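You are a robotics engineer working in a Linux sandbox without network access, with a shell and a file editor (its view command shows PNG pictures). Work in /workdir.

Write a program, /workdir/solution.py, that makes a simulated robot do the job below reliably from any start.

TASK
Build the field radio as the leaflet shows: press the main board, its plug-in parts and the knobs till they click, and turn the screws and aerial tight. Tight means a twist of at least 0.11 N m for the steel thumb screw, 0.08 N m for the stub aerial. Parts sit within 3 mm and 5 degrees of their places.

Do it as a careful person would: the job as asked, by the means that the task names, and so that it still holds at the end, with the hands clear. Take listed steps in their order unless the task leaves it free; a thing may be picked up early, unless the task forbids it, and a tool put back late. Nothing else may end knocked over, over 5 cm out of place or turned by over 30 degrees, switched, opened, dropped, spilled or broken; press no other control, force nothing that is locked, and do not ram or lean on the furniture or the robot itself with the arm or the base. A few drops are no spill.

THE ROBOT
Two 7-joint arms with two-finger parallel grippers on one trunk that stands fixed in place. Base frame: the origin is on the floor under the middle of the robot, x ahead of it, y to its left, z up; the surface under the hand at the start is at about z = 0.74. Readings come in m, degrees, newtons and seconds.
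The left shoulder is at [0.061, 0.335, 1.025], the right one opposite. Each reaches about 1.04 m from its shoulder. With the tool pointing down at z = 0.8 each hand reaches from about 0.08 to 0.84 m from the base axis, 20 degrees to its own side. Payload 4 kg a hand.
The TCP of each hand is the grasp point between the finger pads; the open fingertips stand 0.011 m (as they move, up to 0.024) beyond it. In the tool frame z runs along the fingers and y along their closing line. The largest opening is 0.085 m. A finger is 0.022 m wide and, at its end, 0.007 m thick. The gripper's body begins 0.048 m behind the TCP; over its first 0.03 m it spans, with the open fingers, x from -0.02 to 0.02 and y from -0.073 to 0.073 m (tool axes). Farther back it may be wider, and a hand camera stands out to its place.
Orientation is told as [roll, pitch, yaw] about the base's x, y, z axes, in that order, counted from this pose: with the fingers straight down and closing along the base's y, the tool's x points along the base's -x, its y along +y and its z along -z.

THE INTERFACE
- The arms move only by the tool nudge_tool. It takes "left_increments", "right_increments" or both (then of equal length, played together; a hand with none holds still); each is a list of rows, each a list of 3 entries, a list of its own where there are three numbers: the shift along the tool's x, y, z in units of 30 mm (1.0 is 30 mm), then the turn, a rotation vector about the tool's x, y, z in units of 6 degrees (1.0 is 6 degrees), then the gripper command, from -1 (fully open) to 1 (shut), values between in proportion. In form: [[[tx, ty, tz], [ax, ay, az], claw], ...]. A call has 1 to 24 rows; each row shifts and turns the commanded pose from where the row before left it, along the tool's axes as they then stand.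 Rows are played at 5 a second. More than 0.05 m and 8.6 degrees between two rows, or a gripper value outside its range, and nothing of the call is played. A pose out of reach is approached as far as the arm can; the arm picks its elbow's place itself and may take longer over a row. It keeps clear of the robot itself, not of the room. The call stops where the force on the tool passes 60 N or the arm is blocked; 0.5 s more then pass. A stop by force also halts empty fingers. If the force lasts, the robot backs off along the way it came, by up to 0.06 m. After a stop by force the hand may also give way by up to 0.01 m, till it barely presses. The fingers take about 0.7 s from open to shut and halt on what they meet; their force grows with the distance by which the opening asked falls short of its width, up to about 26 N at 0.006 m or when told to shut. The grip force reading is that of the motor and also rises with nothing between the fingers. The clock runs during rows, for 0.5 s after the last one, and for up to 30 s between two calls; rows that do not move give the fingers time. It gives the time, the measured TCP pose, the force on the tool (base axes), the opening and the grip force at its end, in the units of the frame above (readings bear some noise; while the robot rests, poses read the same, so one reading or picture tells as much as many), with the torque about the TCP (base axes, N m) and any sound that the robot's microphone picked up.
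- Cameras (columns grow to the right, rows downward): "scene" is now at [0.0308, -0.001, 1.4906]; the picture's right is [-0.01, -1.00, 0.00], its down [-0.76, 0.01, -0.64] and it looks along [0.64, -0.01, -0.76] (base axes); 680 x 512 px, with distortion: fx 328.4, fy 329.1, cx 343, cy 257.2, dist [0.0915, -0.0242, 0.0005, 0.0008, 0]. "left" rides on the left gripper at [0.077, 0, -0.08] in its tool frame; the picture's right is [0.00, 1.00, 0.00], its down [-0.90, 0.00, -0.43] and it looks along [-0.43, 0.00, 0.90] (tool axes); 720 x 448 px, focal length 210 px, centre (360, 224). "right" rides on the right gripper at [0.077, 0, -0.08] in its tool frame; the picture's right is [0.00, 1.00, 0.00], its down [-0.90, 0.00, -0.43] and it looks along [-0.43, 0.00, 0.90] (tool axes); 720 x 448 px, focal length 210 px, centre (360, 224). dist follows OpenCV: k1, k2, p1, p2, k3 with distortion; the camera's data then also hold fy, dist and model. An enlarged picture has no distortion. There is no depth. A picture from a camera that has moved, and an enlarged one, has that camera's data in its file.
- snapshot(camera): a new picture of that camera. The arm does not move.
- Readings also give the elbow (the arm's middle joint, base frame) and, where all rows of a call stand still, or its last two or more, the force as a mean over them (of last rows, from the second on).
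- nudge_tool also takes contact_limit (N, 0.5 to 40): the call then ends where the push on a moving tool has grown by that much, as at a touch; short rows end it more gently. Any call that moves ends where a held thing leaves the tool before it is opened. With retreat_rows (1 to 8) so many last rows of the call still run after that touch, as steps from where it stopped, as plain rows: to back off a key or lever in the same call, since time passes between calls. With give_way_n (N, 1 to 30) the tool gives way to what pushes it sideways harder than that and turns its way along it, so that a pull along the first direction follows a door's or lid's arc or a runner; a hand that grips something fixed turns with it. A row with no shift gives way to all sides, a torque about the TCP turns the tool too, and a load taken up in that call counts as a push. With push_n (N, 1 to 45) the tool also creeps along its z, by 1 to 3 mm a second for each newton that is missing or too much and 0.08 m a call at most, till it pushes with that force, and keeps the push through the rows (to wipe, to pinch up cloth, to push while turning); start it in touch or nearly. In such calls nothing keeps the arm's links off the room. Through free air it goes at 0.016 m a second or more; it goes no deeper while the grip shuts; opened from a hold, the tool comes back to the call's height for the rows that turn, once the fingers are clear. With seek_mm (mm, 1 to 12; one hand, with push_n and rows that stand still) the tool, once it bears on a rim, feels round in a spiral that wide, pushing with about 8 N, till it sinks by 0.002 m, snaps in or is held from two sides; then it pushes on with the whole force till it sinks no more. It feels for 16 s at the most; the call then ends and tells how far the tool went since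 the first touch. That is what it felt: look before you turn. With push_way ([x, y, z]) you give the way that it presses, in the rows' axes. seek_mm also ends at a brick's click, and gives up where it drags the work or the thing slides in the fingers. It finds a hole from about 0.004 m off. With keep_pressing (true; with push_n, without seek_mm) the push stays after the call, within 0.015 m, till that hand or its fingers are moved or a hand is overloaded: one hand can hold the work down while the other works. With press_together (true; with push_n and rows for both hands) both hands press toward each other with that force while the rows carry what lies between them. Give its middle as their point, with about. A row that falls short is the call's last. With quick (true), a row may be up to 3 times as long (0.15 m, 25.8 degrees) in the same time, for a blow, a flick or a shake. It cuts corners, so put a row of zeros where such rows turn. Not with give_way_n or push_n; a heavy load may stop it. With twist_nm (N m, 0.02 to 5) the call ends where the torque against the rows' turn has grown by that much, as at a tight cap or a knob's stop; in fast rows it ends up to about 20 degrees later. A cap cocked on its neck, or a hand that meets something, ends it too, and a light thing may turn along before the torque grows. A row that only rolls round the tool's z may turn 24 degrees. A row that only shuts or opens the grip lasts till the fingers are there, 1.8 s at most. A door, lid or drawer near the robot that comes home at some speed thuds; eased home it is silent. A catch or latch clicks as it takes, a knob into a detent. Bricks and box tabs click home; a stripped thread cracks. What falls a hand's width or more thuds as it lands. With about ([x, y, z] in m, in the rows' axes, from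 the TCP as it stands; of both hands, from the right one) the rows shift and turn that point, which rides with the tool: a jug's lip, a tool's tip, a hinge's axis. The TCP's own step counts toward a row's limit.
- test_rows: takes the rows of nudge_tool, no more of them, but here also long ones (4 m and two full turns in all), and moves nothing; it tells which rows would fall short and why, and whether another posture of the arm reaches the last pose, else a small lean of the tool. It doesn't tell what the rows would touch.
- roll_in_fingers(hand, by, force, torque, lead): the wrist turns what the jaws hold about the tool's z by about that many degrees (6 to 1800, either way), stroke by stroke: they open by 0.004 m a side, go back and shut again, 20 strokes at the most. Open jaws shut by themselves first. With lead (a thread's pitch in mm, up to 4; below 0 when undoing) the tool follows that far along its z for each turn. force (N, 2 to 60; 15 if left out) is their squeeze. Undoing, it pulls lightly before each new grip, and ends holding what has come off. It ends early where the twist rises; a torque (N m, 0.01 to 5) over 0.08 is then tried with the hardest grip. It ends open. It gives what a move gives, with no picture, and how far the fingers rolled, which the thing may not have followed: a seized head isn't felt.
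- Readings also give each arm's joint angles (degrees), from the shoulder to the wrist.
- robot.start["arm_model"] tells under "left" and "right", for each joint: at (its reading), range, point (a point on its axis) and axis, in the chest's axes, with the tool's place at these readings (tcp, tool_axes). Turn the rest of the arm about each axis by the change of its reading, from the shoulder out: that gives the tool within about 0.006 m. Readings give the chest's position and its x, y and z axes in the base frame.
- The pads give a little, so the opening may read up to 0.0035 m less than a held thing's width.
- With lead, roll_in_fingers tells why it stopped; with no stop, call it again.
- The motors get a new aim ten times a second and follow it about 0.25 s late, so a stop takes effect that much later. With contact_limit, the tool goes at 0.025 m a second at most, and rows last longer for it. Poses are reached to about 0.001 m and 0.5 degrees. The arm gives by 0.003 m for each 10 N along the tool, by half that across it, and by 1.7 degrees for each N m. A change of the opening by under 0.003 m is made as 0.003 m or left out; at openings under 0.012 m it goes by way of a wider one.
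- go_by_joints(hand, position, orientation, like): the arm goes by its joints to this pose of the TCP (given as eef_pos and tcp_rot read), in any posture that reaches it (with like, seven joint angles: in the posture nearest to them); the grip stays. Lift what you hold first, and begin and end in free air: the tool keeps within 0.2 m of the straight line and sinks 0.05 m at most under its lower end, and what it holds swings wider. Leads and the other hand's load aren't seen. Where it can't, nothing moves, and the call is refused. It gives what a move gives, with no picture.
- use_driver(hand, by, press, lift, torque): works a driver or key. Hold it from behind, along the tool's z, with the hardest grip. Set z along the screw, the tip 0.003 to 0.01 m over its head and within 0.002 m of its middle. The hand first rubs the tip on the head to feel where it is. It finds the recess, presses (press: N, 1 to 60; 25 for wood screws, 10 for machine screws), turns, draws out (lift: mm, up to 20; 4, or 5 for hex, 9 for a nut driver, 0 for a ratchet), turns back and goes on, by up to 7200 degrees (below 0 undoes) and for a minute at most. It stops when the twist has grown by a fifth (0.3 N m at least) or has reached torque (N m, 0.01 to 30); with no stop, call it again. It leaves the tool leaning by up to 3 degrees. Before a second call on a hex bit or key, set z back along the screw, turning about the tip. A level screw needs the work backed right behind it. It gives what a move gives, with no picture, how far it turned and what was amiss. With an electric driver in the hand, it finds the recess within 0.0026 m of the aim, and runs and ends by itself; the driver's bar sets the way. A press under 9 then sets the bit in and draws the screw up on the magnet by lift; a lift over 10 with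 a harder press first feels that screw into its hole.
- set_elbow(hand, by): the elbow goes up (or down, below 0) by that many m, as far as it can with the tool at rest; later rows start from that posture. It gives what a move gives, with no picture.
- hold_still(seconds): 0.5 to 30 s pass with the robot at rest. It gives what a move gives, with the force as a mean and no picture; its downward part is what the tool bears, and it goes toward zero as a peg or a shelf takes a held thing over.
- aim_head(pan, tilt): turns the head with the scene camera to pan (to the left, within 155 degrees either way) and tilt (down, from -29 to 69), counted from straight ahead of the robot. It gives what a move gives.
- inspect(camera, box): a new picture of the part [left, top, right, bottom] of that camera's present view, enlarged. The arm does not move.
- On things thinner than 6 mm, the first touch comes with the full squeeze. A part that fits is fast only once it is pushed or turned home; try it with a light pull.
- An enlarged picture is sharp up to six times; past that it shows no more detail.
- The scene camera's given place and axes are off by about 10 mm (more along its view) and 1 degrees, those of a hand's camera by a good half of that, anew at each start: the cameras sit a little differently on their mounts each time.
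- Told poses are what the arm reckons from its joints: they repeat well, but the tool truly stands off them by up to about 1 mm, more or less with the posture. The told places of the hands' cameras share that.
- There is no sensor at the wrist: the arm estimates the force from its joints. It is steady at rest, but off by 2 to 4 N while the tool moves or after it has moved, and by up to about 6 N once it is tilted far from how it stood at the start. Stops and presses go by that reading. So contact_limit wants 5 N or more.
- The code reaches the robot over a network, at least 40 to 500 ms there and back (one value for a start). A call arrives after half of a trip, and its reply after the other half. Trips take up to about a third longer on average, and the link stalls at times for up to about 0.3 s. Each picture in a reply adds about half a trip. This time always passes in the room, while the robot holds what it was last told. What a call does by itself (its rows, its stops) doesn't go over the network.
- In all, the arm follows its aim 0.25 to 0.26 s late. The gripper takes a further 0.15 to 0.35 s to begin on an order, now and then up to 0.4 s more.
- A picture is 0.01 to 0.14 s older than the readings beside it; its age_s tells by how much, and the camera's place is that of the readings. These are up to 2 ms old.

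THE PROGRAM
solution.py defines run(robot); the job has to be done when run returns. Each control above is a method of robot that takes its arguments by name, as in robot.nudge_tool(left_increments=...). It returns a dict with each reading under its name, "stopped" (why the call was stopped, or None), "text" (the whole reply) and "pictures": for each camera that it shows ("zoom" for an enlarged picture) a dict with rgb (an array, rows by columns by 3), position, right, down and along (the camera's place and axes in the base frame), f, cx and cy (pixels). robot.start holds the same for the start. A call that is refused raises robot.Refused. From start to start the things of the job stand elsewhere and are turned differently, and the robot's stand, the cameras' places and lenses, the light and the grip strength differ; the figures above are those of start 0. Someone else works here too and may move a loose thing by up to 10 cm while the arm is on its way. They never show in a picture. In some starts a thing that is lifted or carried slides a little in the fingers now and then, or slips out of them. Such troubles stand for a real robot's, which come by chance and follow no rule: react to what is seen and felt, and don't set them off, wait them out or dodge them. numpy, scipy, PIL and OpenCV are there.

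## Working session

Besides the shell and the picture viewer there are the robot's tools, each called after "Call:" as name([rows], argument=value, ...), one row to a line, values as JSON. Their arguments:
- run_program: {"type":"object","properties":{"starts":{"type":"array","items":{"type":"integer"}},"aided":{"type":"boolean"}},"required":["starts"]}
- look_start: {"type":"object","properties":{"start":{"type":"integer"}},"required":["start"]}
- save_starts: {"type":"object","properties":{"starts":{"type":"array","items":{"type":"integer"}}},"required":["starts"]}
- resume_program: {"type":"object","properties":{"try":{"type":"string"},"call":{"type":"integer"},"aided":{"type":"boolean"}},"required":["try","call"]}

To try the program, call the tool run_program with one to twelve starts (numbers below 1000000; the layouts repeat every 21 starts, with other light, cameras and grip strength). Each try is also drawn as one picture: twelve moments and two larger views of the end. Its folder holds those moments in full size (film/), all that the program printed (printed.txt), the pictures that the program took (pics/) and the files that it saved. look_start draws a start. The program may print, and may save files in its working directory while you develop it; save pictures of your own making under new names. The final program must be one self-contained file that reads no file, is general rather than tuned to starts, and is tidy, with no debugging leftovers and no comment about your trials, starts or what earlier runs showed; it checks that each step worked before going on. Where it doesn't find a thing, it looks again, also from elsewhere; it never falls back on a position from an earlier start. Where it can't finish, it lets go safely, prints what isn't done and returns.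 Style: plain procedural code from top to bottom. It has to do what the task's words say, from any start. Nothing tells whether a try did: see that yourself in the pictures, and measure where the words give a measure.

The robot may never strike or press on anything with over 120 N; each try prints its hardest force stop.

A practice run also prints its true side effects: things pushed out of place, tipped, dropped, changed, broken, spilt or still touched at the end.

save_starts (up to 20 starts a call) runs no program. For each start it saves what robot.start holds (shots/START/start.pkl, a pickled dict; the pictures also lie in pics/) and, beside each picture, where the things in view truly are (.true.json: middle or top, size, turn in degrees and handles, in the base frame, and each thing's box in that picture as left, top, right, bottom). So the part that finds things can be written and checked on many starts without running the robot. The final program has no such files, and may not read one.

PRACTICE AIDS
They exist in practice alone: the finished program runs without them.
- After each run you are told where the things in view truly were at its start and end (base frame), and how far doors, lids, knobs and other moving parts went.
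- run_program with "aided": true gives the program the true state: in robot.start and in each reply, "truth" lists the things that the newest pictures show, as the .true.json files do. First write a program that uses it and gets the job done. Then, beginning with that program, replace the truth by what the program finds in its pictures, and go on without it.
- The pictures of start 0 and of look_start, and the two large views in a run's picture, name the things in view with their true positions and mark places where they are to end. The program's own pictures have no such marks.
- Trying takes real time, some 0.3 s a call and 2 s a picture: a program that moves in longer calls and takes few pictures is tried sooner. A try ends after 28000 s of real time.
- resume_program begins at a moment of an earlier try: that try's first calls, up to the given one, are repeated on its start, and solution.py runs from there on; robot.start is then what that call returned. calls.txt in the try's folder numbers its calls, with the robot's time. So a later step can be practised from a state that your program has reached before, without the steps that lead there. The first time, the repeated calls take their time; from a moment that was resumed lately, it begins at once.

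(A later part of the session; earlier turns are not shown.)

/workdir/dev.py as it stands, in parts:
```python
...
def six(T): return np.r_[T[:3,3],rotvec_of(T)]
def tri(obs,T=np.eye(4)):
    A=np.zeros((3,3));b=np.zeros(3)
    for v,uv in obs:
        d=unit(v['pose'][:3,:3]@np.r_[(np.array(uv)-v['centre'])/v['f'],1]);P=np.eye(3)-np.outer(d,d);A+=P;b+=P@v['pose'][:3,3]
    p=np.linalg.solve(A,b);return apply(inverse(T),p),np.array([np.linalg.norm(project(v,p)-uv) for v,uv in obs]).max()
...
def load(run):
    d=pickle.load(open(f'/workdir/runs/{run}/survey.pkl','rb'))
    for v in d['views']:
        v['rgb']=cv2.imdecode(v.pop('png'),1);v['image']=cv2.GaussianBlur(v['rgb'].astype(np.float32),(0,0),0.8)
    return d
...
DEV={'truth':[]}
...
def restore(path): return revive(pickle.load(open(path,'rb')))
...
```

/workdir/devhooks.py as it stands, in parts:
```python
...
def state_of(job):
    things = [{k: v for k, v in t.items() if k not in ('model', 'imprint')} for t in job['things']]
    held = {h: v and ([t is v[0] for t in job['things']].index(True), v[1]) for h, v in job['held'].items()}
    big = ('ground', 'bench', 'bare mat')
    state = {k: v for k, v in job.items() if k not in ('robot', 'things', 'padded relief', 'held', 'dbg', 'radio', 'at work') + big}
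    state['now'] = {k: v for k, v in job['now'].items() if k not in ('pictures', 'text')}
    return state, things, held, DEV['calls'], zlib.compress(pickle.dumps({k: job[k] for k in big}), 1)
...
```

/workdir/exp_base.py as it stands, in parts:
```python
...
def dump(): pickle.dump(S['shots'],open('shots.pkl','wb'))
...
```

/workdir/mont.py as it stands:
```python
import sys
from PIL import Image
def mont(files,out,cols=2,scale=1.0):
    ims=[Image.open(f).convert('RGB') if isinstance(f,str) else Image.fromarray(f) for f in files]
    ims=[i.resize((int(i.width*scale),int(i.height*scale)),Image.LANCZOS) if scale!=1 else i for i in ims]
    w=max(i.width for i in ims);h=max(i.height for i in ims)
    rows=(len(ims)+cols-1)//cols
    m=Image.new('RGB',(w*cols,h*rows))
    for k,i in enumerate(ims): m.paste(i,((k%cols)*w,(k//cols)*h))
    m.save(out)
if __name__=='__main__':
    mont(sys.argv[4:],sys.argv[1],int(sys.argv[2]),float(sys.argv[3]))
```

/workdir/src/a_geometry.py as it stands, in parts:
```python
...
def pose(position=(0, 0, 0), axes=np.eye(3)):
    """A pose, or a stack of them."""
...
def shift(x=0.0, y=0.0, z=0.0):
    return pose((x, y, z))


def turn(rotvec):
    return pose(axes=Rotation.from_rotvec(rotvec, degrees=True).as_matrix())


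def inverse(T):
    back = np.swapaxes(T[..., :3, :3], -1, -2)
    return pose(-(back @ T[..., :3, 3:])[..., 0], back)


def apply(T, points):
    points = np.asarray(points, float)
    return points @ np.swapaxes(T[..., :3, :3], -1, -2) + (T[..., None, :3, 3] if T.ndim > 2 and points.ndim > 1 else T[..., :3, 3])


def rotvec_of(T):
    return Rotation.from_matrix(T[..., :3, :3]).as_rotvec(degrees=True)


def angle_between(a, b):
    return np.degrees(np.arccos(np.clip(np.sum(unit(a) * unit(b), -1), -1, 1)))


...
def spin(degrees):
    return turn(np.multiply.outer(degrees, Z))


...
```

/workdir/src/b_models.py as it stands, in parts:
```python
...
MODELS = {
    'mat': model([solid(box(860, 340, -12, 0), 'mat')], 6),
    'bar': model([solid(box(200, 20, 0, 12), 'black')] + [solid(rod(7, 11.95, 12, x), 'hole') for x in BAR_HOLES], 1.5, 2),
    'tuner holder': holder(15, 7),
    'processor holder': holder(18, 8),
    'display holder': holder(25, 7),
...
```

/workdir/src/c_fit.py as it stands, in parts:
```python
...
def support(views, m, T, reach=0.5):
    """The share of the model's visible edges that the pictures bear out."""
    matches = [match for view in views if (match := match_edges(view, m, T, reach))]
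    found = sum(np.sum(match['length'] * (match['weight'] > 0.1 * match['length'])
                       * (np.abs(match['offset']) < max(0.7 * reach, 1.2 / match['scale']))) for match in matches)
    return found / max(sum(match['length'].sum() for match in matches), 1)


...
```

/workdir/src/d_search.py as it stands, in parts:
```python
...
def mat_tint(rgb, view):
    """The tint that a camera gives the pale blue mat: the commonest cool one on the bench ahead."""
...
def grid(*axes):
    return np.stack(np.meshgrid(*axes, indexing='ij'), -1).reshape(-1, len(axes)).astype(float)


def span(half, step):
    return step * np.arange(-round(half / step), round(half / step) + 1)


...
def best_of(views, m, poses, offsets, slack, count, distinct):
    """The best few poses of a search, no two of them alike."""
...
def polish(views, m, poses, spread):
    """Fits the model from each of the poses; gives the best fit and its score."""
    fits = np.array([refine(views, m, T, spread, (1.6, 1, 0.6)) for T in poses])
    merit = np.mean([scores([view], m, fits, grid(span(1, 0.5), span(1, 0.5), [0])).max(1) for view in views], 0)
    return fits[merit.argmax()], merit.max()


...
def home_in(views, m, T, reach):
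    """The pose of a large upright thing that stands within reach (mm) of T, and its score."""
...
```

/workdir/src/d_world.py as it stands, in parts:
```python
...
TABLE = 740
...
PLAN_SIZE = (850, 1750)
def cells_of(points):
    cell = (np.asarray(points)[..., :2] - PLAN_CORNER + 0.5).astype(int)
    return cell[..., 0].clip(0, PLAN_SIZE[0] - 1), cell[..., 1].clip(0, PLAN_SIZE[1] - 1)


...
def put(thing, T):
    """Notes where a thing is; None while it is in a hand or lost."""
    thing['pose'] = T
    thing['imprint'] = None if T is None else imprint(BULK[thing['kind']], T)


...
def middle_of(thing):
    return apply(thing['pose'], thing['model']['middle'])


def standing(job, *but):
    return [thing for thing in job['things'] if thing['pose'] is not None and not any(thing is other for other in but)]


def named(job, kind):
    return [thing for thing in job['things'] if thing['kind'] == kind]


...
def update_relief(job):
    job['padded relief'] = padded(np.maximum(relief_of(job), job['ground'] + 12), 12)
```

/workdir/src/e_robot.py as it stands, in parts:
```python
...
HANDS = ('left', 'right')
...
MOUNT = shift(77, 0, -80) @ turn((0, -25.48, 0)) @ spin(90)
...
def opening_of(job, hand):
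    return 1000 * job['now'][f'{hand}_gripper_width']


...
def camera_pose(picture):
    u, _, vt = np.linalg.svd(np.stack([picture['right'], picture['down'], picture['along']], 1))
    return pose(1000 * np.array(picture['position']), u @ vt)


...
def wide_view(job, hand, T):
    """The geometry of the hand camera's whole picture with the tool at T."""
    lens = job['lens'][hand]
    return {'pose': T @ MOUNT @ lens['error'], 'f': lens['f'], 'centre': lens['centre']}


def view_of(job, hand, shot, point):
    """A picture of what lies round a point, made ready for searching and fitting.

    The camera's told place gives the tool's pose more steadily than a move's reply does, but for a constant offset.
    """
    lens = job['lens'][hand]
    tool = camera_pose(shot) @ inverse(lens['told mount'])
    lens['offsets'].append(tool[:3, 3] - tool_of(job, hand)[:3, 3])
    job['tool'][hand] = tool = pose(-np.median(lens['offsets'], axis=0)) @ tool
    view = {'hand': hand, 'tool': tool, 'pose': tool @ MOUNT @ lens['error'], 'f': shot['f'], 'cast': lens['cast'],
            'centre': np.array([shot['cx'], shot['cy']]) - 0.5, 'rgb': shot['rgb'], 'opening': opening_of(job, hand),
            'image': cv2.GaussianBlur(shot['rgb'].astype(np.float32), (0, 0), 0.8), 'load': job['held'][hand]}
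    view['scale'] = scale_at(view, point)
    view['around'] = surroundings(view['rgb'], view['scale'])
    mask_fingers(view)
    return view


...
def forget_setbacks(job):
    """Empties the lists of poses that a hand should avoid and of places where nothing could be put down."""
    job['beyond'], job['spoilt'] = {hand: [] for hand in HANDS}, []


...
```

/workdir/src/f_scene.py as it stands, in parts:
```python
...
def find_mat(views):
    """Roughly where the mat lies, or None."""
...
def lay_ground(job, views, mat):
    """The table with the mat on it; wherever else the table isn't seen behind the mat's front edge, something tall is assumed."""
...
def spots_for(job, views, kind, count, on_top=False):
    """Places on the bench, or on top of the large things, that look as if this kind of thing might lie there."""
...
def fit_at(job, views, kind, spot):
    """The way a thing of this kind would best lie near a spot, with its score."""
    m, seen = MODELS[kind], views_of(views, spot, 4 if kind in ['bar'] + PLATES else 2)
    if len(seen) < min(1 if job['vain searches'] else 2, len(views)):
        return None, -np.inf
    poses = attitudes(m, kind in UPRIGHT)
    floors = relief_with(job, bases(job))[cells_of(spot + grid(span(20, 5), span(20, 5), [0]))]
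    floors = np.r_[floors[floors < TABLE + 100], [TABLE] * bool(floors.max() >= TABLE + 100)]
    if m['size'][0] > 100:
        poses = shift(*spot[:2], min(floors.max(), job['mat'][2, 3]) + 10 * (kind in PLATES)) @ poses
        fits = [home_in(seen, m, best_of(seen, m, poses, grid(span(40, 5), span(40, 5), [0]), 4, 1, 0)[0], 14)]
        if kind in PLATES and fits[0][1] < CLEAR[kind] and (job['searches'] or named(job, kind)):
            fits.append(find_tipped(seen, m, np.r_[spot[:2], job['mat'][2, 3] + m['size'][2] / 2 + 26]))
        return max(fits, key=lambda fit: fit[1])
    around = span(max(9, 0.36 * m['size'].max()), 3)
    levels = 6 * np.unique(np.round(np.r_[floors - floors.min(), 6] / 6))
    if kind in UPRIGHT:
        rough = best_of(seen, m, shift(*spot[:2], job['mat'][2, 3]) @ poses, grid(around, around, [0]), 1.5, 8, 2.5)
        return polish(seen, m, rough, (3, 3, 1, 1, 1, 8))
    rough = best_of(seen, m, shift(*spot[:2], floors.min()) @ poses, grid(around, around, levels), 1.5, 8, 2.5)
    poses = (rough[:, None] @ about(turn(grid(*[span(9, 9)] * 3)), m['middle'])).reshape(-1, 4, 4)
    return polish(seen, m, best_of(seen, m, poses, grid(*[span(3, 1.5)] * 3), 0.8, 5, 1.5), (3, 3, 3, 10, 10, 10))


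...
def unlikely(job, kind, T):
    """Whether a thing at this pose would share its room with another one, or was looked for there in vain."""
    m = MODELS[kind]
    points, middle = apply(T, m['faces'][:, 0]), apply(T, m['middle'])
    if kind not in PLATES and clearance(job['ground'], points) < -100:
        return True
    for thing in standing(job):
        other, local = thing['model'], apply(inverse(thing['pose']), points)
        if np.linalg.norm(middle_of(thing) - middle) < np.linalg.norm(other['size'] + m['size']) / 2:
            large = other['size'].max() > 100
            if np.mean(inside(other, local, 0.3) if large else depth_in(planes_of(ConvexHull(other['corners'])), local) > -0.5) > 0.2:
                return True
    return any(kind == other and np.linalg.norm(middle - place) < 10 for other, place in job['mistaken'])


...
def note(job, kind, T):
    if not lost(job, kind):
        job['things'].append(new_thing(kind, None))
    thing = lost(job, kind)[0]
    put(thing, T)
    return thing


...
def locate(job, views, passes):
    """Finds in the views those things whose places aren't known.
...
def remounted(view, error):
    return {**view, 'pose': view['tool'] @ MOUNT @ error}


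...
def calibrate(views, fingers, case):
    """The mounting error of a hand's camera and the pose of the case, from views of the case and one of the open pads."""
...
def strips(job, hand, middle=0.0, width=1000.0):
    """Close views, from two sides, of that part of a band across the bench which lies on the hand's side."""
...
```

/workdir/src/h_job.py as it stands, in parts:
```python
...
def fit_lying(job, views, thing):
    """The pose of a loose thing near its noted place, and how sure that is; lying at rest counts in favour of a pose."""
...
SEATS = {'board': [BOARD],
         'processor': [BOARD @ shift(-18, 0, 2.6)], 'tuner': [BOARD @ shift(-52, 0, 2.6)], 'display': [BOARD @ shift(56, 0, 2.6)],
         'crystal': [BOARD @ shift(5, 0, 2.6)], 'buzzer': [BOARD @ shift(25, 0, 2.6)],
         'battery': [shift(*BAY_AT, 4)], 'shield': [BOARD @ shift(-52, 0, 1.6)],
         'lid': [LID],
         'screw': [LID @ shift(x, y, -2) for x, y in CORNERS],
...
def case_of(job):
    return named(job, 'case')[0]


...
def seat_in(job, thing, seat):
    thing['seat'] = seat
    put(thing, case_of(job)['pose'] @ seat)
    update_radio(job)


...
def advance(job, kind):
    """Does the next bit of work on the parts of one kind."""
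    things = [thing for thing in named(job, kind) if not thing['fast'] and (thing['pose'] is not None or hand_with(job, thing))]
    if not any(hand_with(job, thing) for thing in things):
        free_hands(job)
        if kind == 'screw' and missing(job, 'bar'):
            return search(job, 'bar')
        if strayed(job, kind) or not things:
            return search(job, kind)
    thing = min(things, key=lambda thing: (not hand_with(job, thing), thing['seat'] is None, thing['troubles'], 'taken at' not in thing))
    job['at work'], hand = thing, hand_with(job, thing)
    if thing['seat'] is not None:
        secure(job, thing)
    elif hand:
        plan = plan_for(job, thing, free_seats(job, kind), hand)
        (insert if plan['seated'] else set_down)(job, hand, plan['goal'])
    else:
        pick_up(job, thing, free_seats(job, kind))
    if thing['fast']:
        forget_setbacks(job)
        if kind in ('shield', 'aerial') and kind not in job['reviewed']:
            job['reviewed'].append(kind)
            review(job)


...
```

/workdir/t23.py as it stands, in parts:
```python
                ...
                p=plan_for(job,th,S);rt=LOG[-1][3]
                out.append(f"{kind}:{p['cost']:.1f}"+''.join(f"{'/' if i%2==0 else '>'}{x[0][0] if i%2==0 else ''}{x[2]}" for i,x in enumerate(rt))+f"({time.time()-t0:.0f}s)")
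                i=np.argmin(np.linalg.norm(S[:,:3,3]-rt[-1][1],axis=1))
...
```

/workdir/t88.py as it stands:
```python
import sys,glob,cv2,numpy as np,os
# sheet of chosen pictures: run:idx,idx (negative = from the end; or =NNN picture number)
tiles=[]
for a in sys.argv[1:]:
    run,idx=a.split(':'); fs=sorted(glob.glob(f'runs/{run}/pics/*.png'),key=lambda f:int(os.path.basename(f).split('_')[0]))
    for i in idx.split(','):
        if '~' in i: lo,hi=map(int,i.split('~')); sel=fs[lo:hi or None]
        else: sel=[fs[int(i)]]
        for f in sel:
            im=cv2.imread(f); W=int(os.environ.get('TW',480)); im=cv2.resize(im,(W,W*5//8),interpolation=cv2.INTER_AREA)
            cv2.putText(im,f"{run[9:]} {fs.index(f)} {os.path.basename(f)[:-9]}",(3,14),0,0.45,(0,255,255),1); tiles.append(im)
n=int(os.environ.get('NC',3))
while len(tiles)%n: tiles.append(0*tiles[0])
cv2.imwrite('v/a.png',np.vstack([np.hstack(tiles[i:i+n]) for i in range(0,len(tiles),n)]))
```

```bash
cd /workdir && export OMP_NUM_THREADS=1 OPENBLAS_NUM_THREADS=1 && cat > off.py <<'E'
from dev import *
import json,dev
def shot_of(run,n,cam='*'):
    f=glob.glob(f'/workdir/runs/{run}/pics/{n:03d}_{cam}.png')[0]
    return {**json.load(open(f[:-3]+'json')),'rgb':cv2.imread(f)[...,::-1].copy()}
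def offjob(run):
    job={'tool':{},'claw':dict.fromkeys(HANDS,-1.0),'held':dict.fromkeys(HANDS),'lens':{},'things':[],'at work':None,'click':False,'reviewed':[],'searches':0,'vain searches':0,'mistaken':[],'ground':np.full(PLAN_SIZE,TABLE+140,np.float32),'now':{h+'_gripper_width':0.0852 for h in HANDS},'run':run}
    forget_setbacks(job);update_relief(job)
    for h in HANDS:
        s=shot_of(run,0,h);job['tool'][h]=camera_pose(s)@inverse(MOUNT)
        job['lens'][h]={'told mount':MOUNT,'error':pose(),'offsets':[],'f':s['f'],'centre':np.array([s['cx'],s['cy']]),'size':np.array(s['rgb'].shape[1::-1])}
        job['lens'][h]['cast']=mat_tint(s['rgb'],wide_view(job,h,job['tool'][h]))
    return job
def offview(job,hand,n,z=765,cam='*',dist=None):
    s=shot_of(job['run'],n,cam);C=camera_pose(s);job['tool'][hand]=C@inverse(MOUNT);job['lens'][hand]['offsets']=[]
    ray=C[:3,:3]@np.r_[(np.array(s['rgb'].shape[1::-1])/2-(s['cx'],s['cy']))/s['f'],1]
    point=C[:3,3]+ray*(dist or (z-C[2,3])/ray[2]) if s['f']>215 else np.r_[C[:2,3],TABLE]
    return view_of(job,hand,s,point)
def offsurvey(run,cal,wides,strips):
    job=offjob(run)
    wide=[offview(job,h,0,cam=h) for h in HANDS];mat=find_mat(wide);lay_ground(job,wide,mat)
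    fits=[fit_at(job,[v],'case',spot) for v in wide for spot in spots_for(job,[v],'case',3)]
    case=note(job,'case',max(fits,key=lambda f:f[1])[0]);views=[]
    for h in HANDS:
        b,f,p,t=cal[h];front=offview(job,h,f)
        T=max((home_in([front],MODELS['case'],case['pose']@spin(w),28) for w in (0,180)),key=lambda f:f[1])[0]
        job['lens'][h]['error'],T=calibrate([front,offview(job,h,b),offview(job,h,t)],offview(job,h,p,dist=110),T);put(case,T)
        print(h,six(job['lens'][h]['error']),six(T))
        wide=[remounted(v,job['lens'][v['hand']]['error']) for v in wide]+[offview(job,h,wides[h])]
        views+=[offview(job,h,n,752) for n in strips[h]]
    level=case['pose'][2,3]
    mat=home_in(wide[-2:],MODELS['mat'],pose((*job['mat'][:2,3],level),job['mat'][:3,:3]),14)[0]
    lay_ground(job,wide+views,shift(*mat[:2,3],level)@spin(rotvec_of(mat)[2]))
    case['seat'],job['radio']=pose(),case['model']
    return job,views
S2118=('027_start2118',{'left':(6,10,11,14),'right':(59,63,64,67)},{'left':15,'right':68},{'left':[19,20,24,25,28,29,33,34,37,39,42,43,47,48,51,52],'right':[72,73,77,78,81,82]})
E
cat > t90.py <<'E'
from off import *
job,views=offsurvey(*S2118)
pickle.dump(state_of(job) if DEV.setdefault('calls',0)==0 else None,open('j2118_0.pkl','wb'))
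locate(job,views,[(0.6, 4, False), (0.45, 8, False), (0.3, 8, False)])
pickle.dump(state_of(job),open('j2118_1.pkl','wb'))
E
time python t90.py
```

```text
calibrated [np.float64(0.67), np.float64(0.76), np.float64(0.71)] [np.float64(0.75), np.float64(0.78), np.float64(0.81)]
left [ 2.7  -1.52 -3.6   0.78  0.48 -0.17] [706.35 220.21 752.02   0.18   0.08 -90.21]
calibrated [np.float64(0.7), np.float64(0.85), np.float64(0.82)] [np.float64(0.75), np.float64(0.84), np.float64(0.84)]
right [-1.38  4.35  2.62 -0.02  0.07  0.39] [703.26 220.33 752.71   0.13  -0.07 -89.95]
located lid 815 [772. 500. 784.] 0 False
located board 508 [647. 496. 772.] 0 False
located bar 481 [565. -55. 757.] 2 False
located tuner 190 [ 755. -205.  760.] 1 False
located processor 228 [825. 246. 761.] 1 False
located display 225 [ 839. -170.  761.] 0 False
located display holder 200 [ 793. -120.  759.] 2 False
located processor holder 170 [794. -35. 758.] 1 False
located crystal holder 155 [720. -29. 758.] 0 False
located tuner holder 142 [795.  34. 759.] 1 False
located buzzer holder 132 [718. -90. 759.] 1 False
located knob 196 [743. -89. 762.] 1 False
located knob 187 [603. -37. 760.] 0 False
located buzzer 105 [551. 116. 763.] 1 False
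located knob 169 [486.  41. 750.] 178 False
located aerial 114 [ 679. -160.  803.] 0 False
located crystal 94 [540. 158. 760.] 89 False
located screw 155 [651.  28. 761.] 90 False
located shield 220 [626. -93. 764.] 2 False
located screw 148 [563. 213. 764.] 88 False
located screw 146 [581.  62. 762.] 89 False
located screw 107 [491. -77. 754.] 179 False
located battery 88 [520. 439. 762.] 0 False
real	1m6.499s
user	1m5.259s
sys	0m0.638s
```

```bash
cd /workdir && export OMP_NUM_THREADS=1 OPENBLAS_NUM_THREADS=1 && cat > t91.py <<'E'
from off import *
import dev,sys
job=restore('j2118_1.pkl');job['tool']={};job['now']={h+'_gripper_width':0.0852 for h in HANDS}
case=case_of(job)
for t in job['things']:
    if t['kind'] in SEATS and t['kind'] not in('knob','aerial','screw'): seat_in(job,t,SEATS[t['kind']][0])
ss=sorted(named(job,'screw'),key=lambda t:t['pose'][2,2]);me=ss[0]
for t,s in zip(ss[1:],[0,2,3]): seat_in(job,t,SEATS['screw'][s])
pickle.dump(state_of(job),open('j2118_2.pkl','wb'))
m=me['model'];ims=[]
pairs=[(659,661,(493,-77,752.5)),(667,669,(493,-77,752.5)),(672,674,(493,-77,752.5)),(677,679,(493,-77,752.5)),(708,710,(525,70,764.5)),(714,716,(525,70,764.5)),(765,767,(565,35,776.5)),(791,793,(750,120,803.5)),(796,798,(750,120,803.5)),(801,803,(750,120,803.5)),(808,810,(750,120,803.5))]
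for a,b,c in pairs[int(sys.argv[1])::2]:
    for h in HANDS:
        vs=[offview(job,h,n,c[2]) for n in (a,b)]
        if a in(708,714):
            c=tri([(v,np.array(v['rgb'].shape[1::-1])/2) for v in vs])[0]*(1,1,0)+(0,0,764.5)
        T,s=polish(vs,m,best_of(vs,m,(pose(c)@turn((0,180,0))@pose(-m['middle']))[None],grid(span(12,1),span(12,1),span(3,1.5)),0.8,4,2),(2,2,2,1,1,1))
        print(a,h,round(s),round(support(vs,m,T),2),apply(T,m['middle']).round(1),round(float(angle_between(T[:3,2],Z))),flush=True)
E
(python t91.py 0 > o1.txt & python t91.py 1 > o2.txt; wait; sort -n o1.txt o2.txt)
```

```text
659 left 75 0.6 [487.6 -67.5 749.3] 180
659 right 72 0.74 [490.9 -77.1 753.5] 180
667 left 102 0.85 [493.7 -76.3 751.7] 180
667 right 91 0.47 [486.  -76.7 748.7] 180
672 left 112 0.73 [493.9 -77.1 752.9] 180
672 right 116 0.61 [486.4 -68.8 749.9] 180
677 left 101 0.72 [494.1 -76.  751.1] 180
677 right 100 0.54 [486.5 -76.  748.2] 180
708 left 113 0.87 [528.3  65.5 764.9] 180
708 right 111 0.64 [519.1  71.9 760.7] 180
714 left 109 0.78 [528.2  66.  763.4] 180
714 right 115 0.58 [534.8  74.6 763. ] 180
765 left 101 0.77 [568.2  35.4 777.5] 180
765 right 99 0.55 [559.6  42.7 773.8] 180
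791 left 114 0.85 [750.4 119.9 802.6] 180
791 right 108 0.66 [740.4 125.3 800.7] 180
796 left 81 0.75 [750.  120.5 803.5] 180
796 right 67 0.41 [758.6 123.5 807.4] 180
801 left 114 0.75 [750.6 119.7 801.6] 180
801 right 109 0.52 [739.5 120.7 800.3] 179
808 left 78 0.8 [751.2 122.2 805.6] 180
808 right 65 0.55 [754.9 126.7 798.8] 180
```

```bash
cd /workdir && export OMP_NUM_THREADS=1 OPENBLAS_NUM_THREADS=1 && cat > t92.py <<'E'
from off import *
import dev,sys,time
job=restore('j2118_2.pkl');job['tool']={};job['now']={h+'_gripper_width':0.0852 for h in HANDS}
me=[t for t in named(job,'screw') if t['seat'] is None][0];m=me['model']
dev.versus=lambda k,T:(round(float(angle_between(T[:3,2],Z))),round(apply(T,m['middle'])[2]))
pairs=[(659,661,(491,-77,752.5)),(667,669,(493,-77,752.5)),(672,674,(493,-77,752.5)),(677,679,(493,-77,752.5)),(708,710,(528,66,764.5)),(714,716,(528,66,764.5)),(765,767,(568,35,776.5)),(791,793,(750,120,803.5)),(796,798,(750,120,803.5)),(801,803,(750,120,803.5)),(808,810,(750,120,803.5))]
for a,b,c in pairs[int(sys.argv[1])::2]:
    h='right' if a==659 else 'left'
    vs=[offview(job,h,n,c[2]) for n in (a,b)]
    for tilt,dz in ((178,1),(0,-9)):
        put(me,pose(np.add(c,(1,-1,dz)))@turn((0,tilt,0))@pose(-m['middle']));t0=time.time()
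        T,merit=fit_lying(job,vs,me)
        print(a,'prior',tilt,'->',round(float(angle_between(T[:3,2],Z))),(apply(T,m['middle'])-c).round(1),round(merit,2),f'{time.time()-t0:.0f}s',' '.join(f'{v[0]}@{v[1]}:{s}/{sc}' for v,s,sc in DEV['fits']),flush=True)
E
(python t92.py 0 > o1.txt & python t92.py 1 > o2.txt; wait; sort -n o1.txt o2.txt)
```

```text
659 prior 0 -> 179 [ 0.1 -0.2  0.7] 1.08 2s 3@743:0.23/37 179@753:0.77/77 90@751:0.25/17 90@751:0.25/13 90@751:0.2/5 90@751:0.18/40 90@751:0.21/37 90@751:0.18/36 90@751:0.21/44
659 prior 178 -> 179 [ 0.1 -0.2  0.7] 1.08 3s 179@753:0.77/72 179@753:0.77/77 90@751:0.24/15 90@751:0.19/14 90@751:0.2/5 90@751:0.18/40 90@751:0.21/37 90@751:0.18/36 90@751:0.21/44
667 prior 0 -> 180 [ 0.6  0.5 -0.5] 1.32 3s 2@744:0.27/52 180@752:0.88/109 90@750:0.17/26 90@751:0.19/9 90@751:0.16/22 90@751:0.27/80 90@751:0.25/70 90@751:0.26/70 90@750:0.23/62
667 prior 178 -> 180 [ 0.6  0.5 -0.5] 1.32 3s 180@752:0.86/101 180@752:0.88/109 90@751:0.2/10 90@751:0.2/9 90@751:0.16/22 90@751:0.27/80 90@751:0.25/70 90@751:0.26/70 90@750:0.23/62
672 prior 0 -> 180 [0.8 0.1 0.7] 1.16 3s 1@745:0.47/94 180@753:0.71/112 90@751:0.14/-2 90@750:0.17/-3 90@751:0.2/14 90@751:0.25/76 90@751:0.26/91 90@751:0.24/59 90@751:0.26/70
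672 prior 178 -> 180 [ 0.9  0.1 -0.1] 1.25 3s 180@752:0.8/112 180@753:0.71/112 90@751:0.17/25 90@750:0.18/23 90@751:0.2/14 90@751:0.25/76 90@751:0.26/91 90@751:0.24/59 90@751:0.26/70
677 prior 0 -> 180 [ 0.8  0.4 -0.4] 1.26 3s 4@743:0.43/74 180@752:0.84/105 90@751:0.23/18 90@752:0.19/32 90@751:0.14/3 90@751:0.28/60 90@750:0.25/71 90@750:0.26/66 90@751:0.24/50
677 prior 178 -> 180 [ 0.8  0.4 -0.4] 1.26 3s 180@752:0.83/100 180@752:0.84/105 90@751:0.26/18 90@751:0.25/18 90@751:0.14/3 90@751:0.28/60 90@750:0.25/71 90@750:0.26/66 90@751:0.24/50
708 prior 0 -> 1 [  0.4  -0.3 -14.8] 1.39 3s 6@751:0.82/115 1@750:0.91/119 90@763:0.22/18 90@763:0.19/34 90@763:0.22/13 90@762:0.23/76 90@763:0.25/78 90@763:0.26/65 90@762:0.23/72
708 prior 178 -> 1 [  0.4  -0.3 -14.8] 1.39 3s 180@765:0.86/111 1@750:0.91/119 90@763:0.19/32 90@763:0.2/13 90@763:0.22/13 90@762:0.23/76 90@763:0.25/78 90@763:0.26/65 90@762:0.23/72
714 prior 0 -> 1 [  0.4  -0.5 -15.1] 1.35 3s 1@750:0.82/112 1@749:0.89/113 90@763:0.19/21 90@763:0.2/26 90@762:0.22/26 90@762:0.27/77 90@763:0.26/89 90@764:0.29/67 90@763:0.24/78
714 prior 178 -> 1 [  0.4  -0.5 -15.1] 1.35 4s 179@764:0.83/108 1@749:0.89/113 90@763:0.2/11 90@763:0.25/16 90@762:0.22/26 90@762:0.27/77 90@763:0.26/89 90@764:0.29/67 90@763:0.24/78
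765 prior 0 -> 2 [  0.4   0.1 -14.1] 1.28 3s 2@762:0.85/109 9@762:0.77/108 2@764:0.73/110 2@764:0.73/110 2@764:0.73/110 90@763:0.31/69 90@763:0.29/85 90@763:0.3/76 90@762:0.32/71
765 prior 178 -> 2 [  0.6   0.4 -12.9] 1.17 3s 180@777:0.85/99 9@762:0.77/108 90@763:0.26/55 90@763:0.31/59 2@764:0.73/110 90@763:0.31/69 90@763:0.29/85 90@763:0.3/76 90@762:0.32/71
791 prior 0 -> 179 [ 0.5 -0.  -0.9] 1.3 3s 5@794:0.44/81 179@803:0.86/112 90@763:0.18/-12 90@763:0.28/-62 90@763:0.18/-33 90@763:0.31/16 90@762:0.31/26 90@763:0.29/6 90@763:0.3/16
791 prior 178 -> 179 [ 0.5 -0.  -0.9] 1.3 4s 179@803:0.85/114 179@803:0.86/112 90@763:0.32/-64 90@763:0.34/-60 90@763:0.18/-33 90@763:0.31/16 90@762:0.31/26 90@763:0.29/6 90@763:0.3/16
796 prior 0 -> 90 [ -2.3  -5.5 -40.8] 0.56 2s 2@797:0.24/18 97@799:0.28/45 90@762:0.16/-7 90@763:0.15/-11 90@763:0.27/-16 90@763:0.04/-2 90@763:0.55/3 90@762:0.3/2 90@763:0.03/-1
796 prior 178 -> 176 [-1.2 -0.2  1.4] 0.72 2s 176@805:0.41/77 97@799:0.28/45 90@762:0.18/-24 90@763:0.16/-25 90@763:0.27/-16 90@763:0.04/-2 90@763:0.55/3 90@762:0.3/2 90@763:0.03/-1
801 prior 0 -> 179 [ 0.5 -0.2 -2. ] 1.24 3s 4@791:0.63/104 179@801:0.74/123 90@763:0.15/-13 90@762:0.23/-42 90@763:0.18/-5 90@764:0.18/29 90@762:0.2/5 90@763:0.16/20 90@763:0.19/17
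801 prior 178 -> 179 [ 0.5 -0.2 -2. ] 1.24 3s 179@802:0.74/111 179@801:0.74/123 90@763:0.21/-40 90@763:0.22/-47 90@763:0.18/-5 90@764:0.18/29 90@762:0.2/5 90@763:0.16/20 90@763:0.19/17
808 prior 0 -> 179 [1.2 2.  1.9] 1.17 3s 1@794:0.19/49 179@805:0.79/95 90@763:0.03/-113 90@763:0.04/-109 90@763:0.07/-110 90@763:0.14/-56 90@763:0.13/-51 90@763:0.12/-61 90@763:0.1/-64
808 prior 178 -> 179 [1.2 2.  1.9] 1.17 3s 180@805:0.71/76 179@805:0.79/95 90@763:0.08/-106 90@763:0.05/-108 90@763:0.07/-110 90@763:0.14/-56 90@763:0.13/-51 90@763:0.12/-61 90@763:0.1/-64
```

```bash
cd /workdir && export OMP_NUM_THREADS=1 OPENBLAS_NUM_THREADS=1 && cat > t93.py <<'E'
from dev import *
import sys
for run in sorted(glob.glob('runs/02[0-5]_start*')):
    cks=sorted(glob.glob(f'{run}/ck/*'))
    if not cks or int(os.path.basename(cks[0])[:4])>100: continue
    try: job=restore(cks[0])
    except Exception as e: continue
    tall=job['ground']>TABLE+100
    d=cv2.distanceTransform(np.uint8(~tall),cv2.DIST_L2,3)
    r=sorted((round(float(d[cells_of(apply(t['pose'],t['model']['faces'][:,0]))].min())),t['kind'],middle_of(t).round().tolist()) for t in standing(job))
    print(run[5:],int(run.split('start')[1])%21,r[:2])
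E
python t93.py; ls runs/027_start2123/pics/*.png | sed 's/.*\///' | sort -n | sed -n 28,75p | tr '\n' ' '; TW=380 NC=5 python t88.py 027_start2123:24~64
```

```text
020_start24 3 [(53, 'lid', [770.0, 400.0, 782.0]), (68, 'screw', [801.0, -83.0, 764.0])]
020_start27 6 [(53, 'lid', [770.0, 450.0, 783.0]), (71, 'tuner', [798.0, 21.0, 762.0])]
020_start28 7 [(51, 'shield', [813.0, -0.0, 764.0]), (55, 'lid', [770.0, 350.0, 783.0])]
020_start35 14 [(43, 'buzzer', [839.0, -61.0, 761.0]), (49, 'processor', [820.0, -113.0, 761.0])]
020_start36 15 [(51, 'lid', [770.0, 299.0, 783.0]), (80, 'shield', [800.0, -119.0, 763.0])]
020_start37 16 [(51, 'lid', [771.0, 399.0, 782.0]), (65, 'bar', [567.0, -155.0, 758.0])]
020_start38 17 [(48, 'lid', [770.0, 399.0, 783.0]), (84, 'buzzer', [850.0, -183.0, 761.0])]
020_start40 19 [(39, 'crystal', [855.0, -127.0, 756.0]), (53, 'knob', [835.0, 47.0, 760.0])]
023_start22 1 [(22, 'screw', [731.0, -387.0, 762.0]), (53, 'aerial', [681.0, -360.0, 803.0])]
023_start26 5 [(0, 'crystal', [886.0, -116.0, 760.0]), (55, 'lid', [770.0, 400.0, 783.0])]
023_start27 6 [(52, 'lid', [770.0, 450.0, 783.0]), (70, 'tuner', [799.0, 22.0, 760.0])]
023_start28 7 [(51, 'shield', [812.0, -0.0, 764.0]), (61, 'lid', [770.0, 349.0, 784.0])]
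023_start30 9 [(49, 'lid', [769.0, 301.0, 783.0]), (101, 'tuner holder', [796.0, -164.0, 759.0])]
023_start34 13 [(55, 'lid', [771.0, 349.0, 783.0]), (70, 'display', [801.0, 5.0, 763.0])]
023_start37 16 [(57, 'lid', [770.0, 400.0, 783.0]), (68, 'bar', [567.0, -154.0, 757.0])]
023_start60 18 [(56, 'lid', [770.0, 499.0, 783.0]), (77, 'processor', [825.0, 247.0, 761.0])]
025_start42 0 [(53, 'lid', [770.0, 300.0, 783.0]), (78, 'buzzer', [885.0, -243.0, 749.0])]
025_start44 2 [(6, 'tuner', [896.0, -112.0, 748.0]), (51, 'lid', [770.0, 399.0, 783.0])]
025_start46 4 [(26, 'buzzer', [604.0, -417.0, 749.0]), (49, 'lid', [769.0, 350.0, 782.0])]
025_start50 8 [(53, 'lid', [770.0, 349.0, 781.0]), (54, 'buzzer', [834.0, -16.0, 760.0])]
025_start52 10 [(51, 'lid', [770.0, 501.0, 782.0]), (86, 'board', [645.0, 495.0, 771.0])]
025_start53 11 [(35, 'display', [824.0, 107.0, 761.0]), (59, 'lid', [769.0, 499.0, 783.0])]
025_start54 12 [(62, 'lid', [770.0, 350.0, 783.0]), (76, 'knob', [815.0, 19.0, 762.0])]
025_start56 14 [(40, 'buzzer', [840.0, -62.0, 762.0]), (47, 'processor', [821.0, -114.0, 761.0])]
066_zoom.png 067_zoom.png 070_zoom.png 071_zoom.png 075_zoom.png 076_zoom.png 079_zoom.png 081_zoom.png 089_zoom.png 091_zoom.png 098_zoom.png 102_zoom.png 103_zoom.png 105_zoom.png 106_zoom.png 112_zoom.png 120_zoom.png 122_zoom.png 129_zoom.png 133_zoom.png 143_zoom.png 145_zoom.png 149_zoom.png 151_zoom.png 158_zoom.png 162_zoom.png 169_zoom.png 171_zoom.png 178_zoom.png 181_zoom.png 182_zoom.png 185_zoom.png 186_zoom.png 194_zoom.png 204_zoom.png 206_zoom.png 214_zoom.png 218_zoom.png 228_zoom.png 230_zoom.png 236_zoom.png 240_zoom.png 248_zoom.png 250_zoom.png 257_zoom.png 260_zoom.png 261_zoom.png 263_zoom.png 
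```

View /workdir/v/a.png

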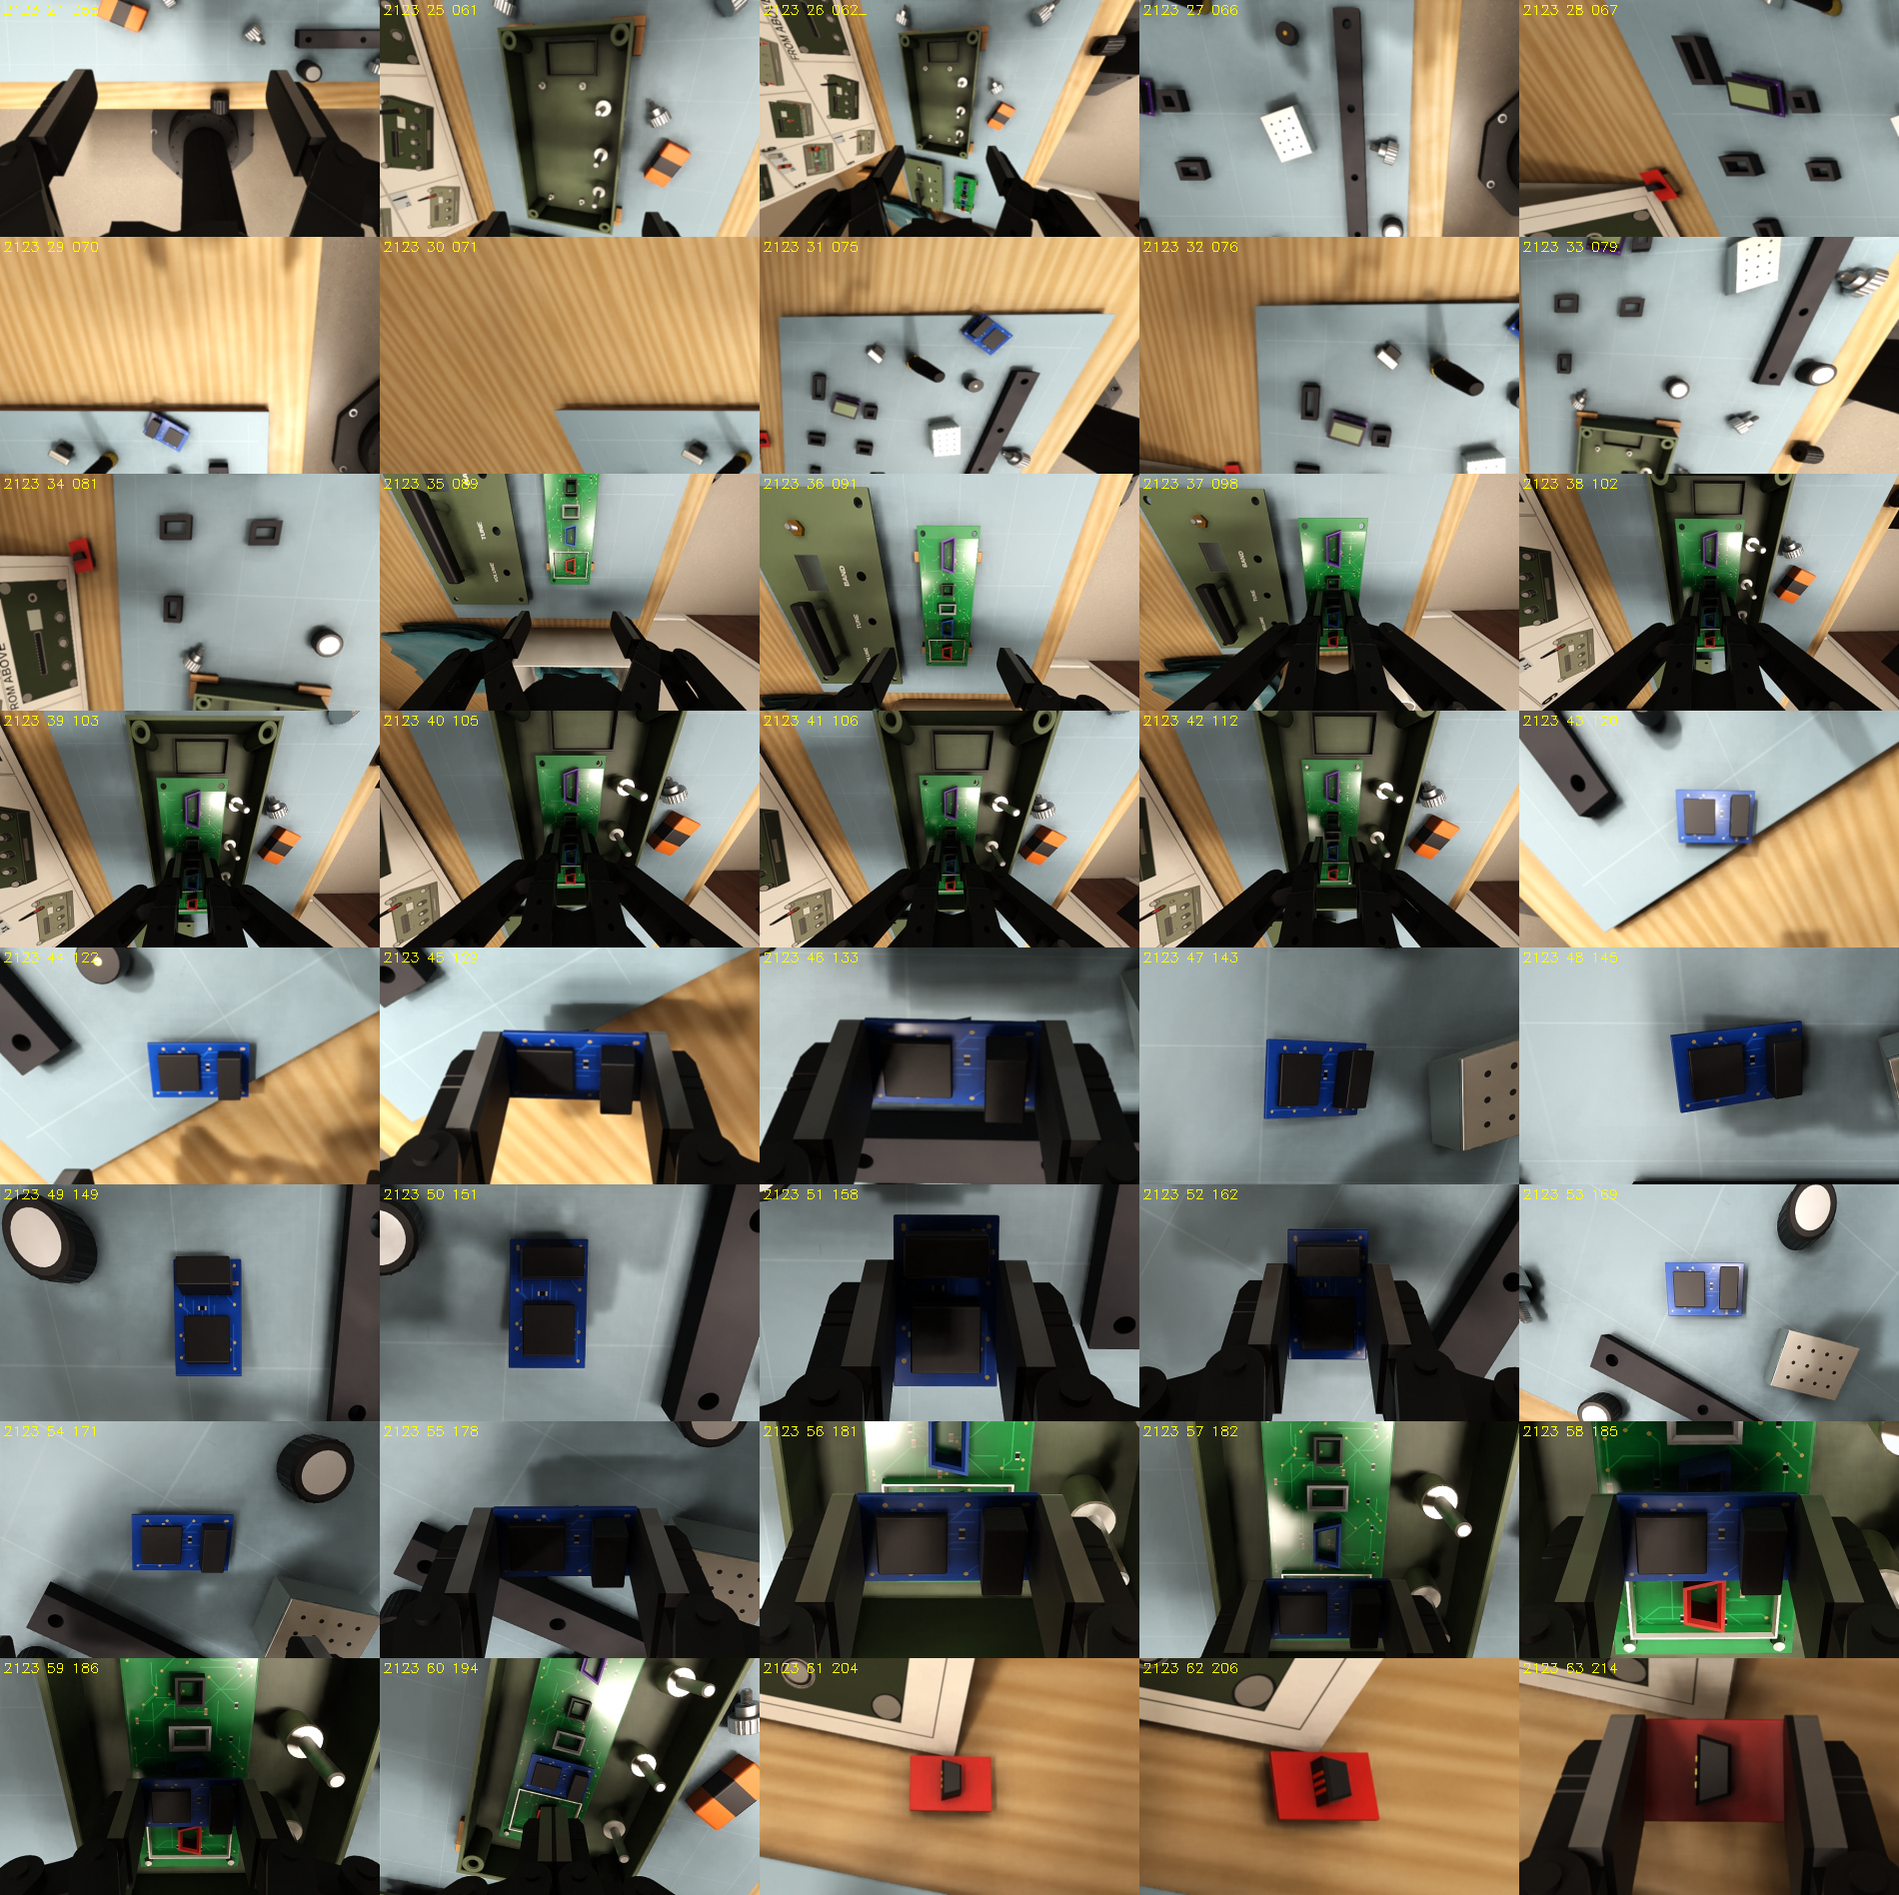

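```bash
cd /workdir && ls && cmp solution.py final_v1.txt && wc -l src/*.py solution.py
```

```text
Ds.pkl
base.py
best2.pkl
build.py
cal.pkl
colours.pkl
dev.py
devhooks.py
e1.py
e2.py
e3.py
e4.py
e5.py
e6.py
e7.py
e8.py
e9.py
ed.py
exp_base.py
final_v1.txt
fits.pkl
geo.py
j2118_0.pkl
j2118_1.pkl
j2118_2.pkl
joints.pkl
lg.sh
lint.py
loc.pkl
mont.py
o1.txt
o2.txt
o21.txt
o25.txt
o3.txt
o39.txt
o62a.txt
o62b.txt
off.py
oheld.txt
p1.py
p2.py
p3.py
p4.py
pics
rd.py
ref.pkl
runs
sh.py
sheet.py
shots
sight.pkl
sight2.pkl
solution.py
src
src_bak1
src_bak10
src_bak2
src_bak3
src_bak4
src_bak5
src_bak6
src_bak7
src_bak8
src_bak9
start0
t1.py
t10.py
t11.py
t12.py
t13.py
t14.py
t15.py
t16.py
t17.out
t17.py
t18.py
t19.py
t2.py
t20.py
t21.py
t22.py
t23.py
t24.py
t25.py
t26.py
t27.py
t28.py
t29.py
t3.py
t30.py
t31.py
t32.py
t33.py
t34.py
t35.py
t36.py
t37.py
t38.py
t39.py
t4.py
t40.py
t41.py
t42.py
t43.py
t44.py
t45.py
t5.py
t50.py
t51.py
t52.py
t53.py
t54.py
t55.py
t56.py
t57.py
t58.py
t59.py
t6.py
t60.py
t61.py
t62.py
t63.py
t64.py
t65.py
t66.py
t67.py
t68.py
t69.py
t7.py
t70.py
t71.py
t72.py
t73.py
t74.py
t75.py
t76.py
t77.py
t78.py
t79.py
t8.py
t80.py
t81.py
t82.py
t83.py
t84.py
t85.py
t86.py
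t87.py
t88.py
t89.py
t9.py
t90.py
t91.py
t92.py
t93.py
tex.pkl
tools_truth.py
v
   240 src/a_geometry.py
   145 src/b_models.py
   111 src/c_fit.py
   305 src/d_search.py
   104 src/d_world.py
   355 src/e_robot.py
   337 src/f_scene.py
   292 src/g_plan.py
   647 src/h_job.py
  2502 solution.py
  5038 total
```

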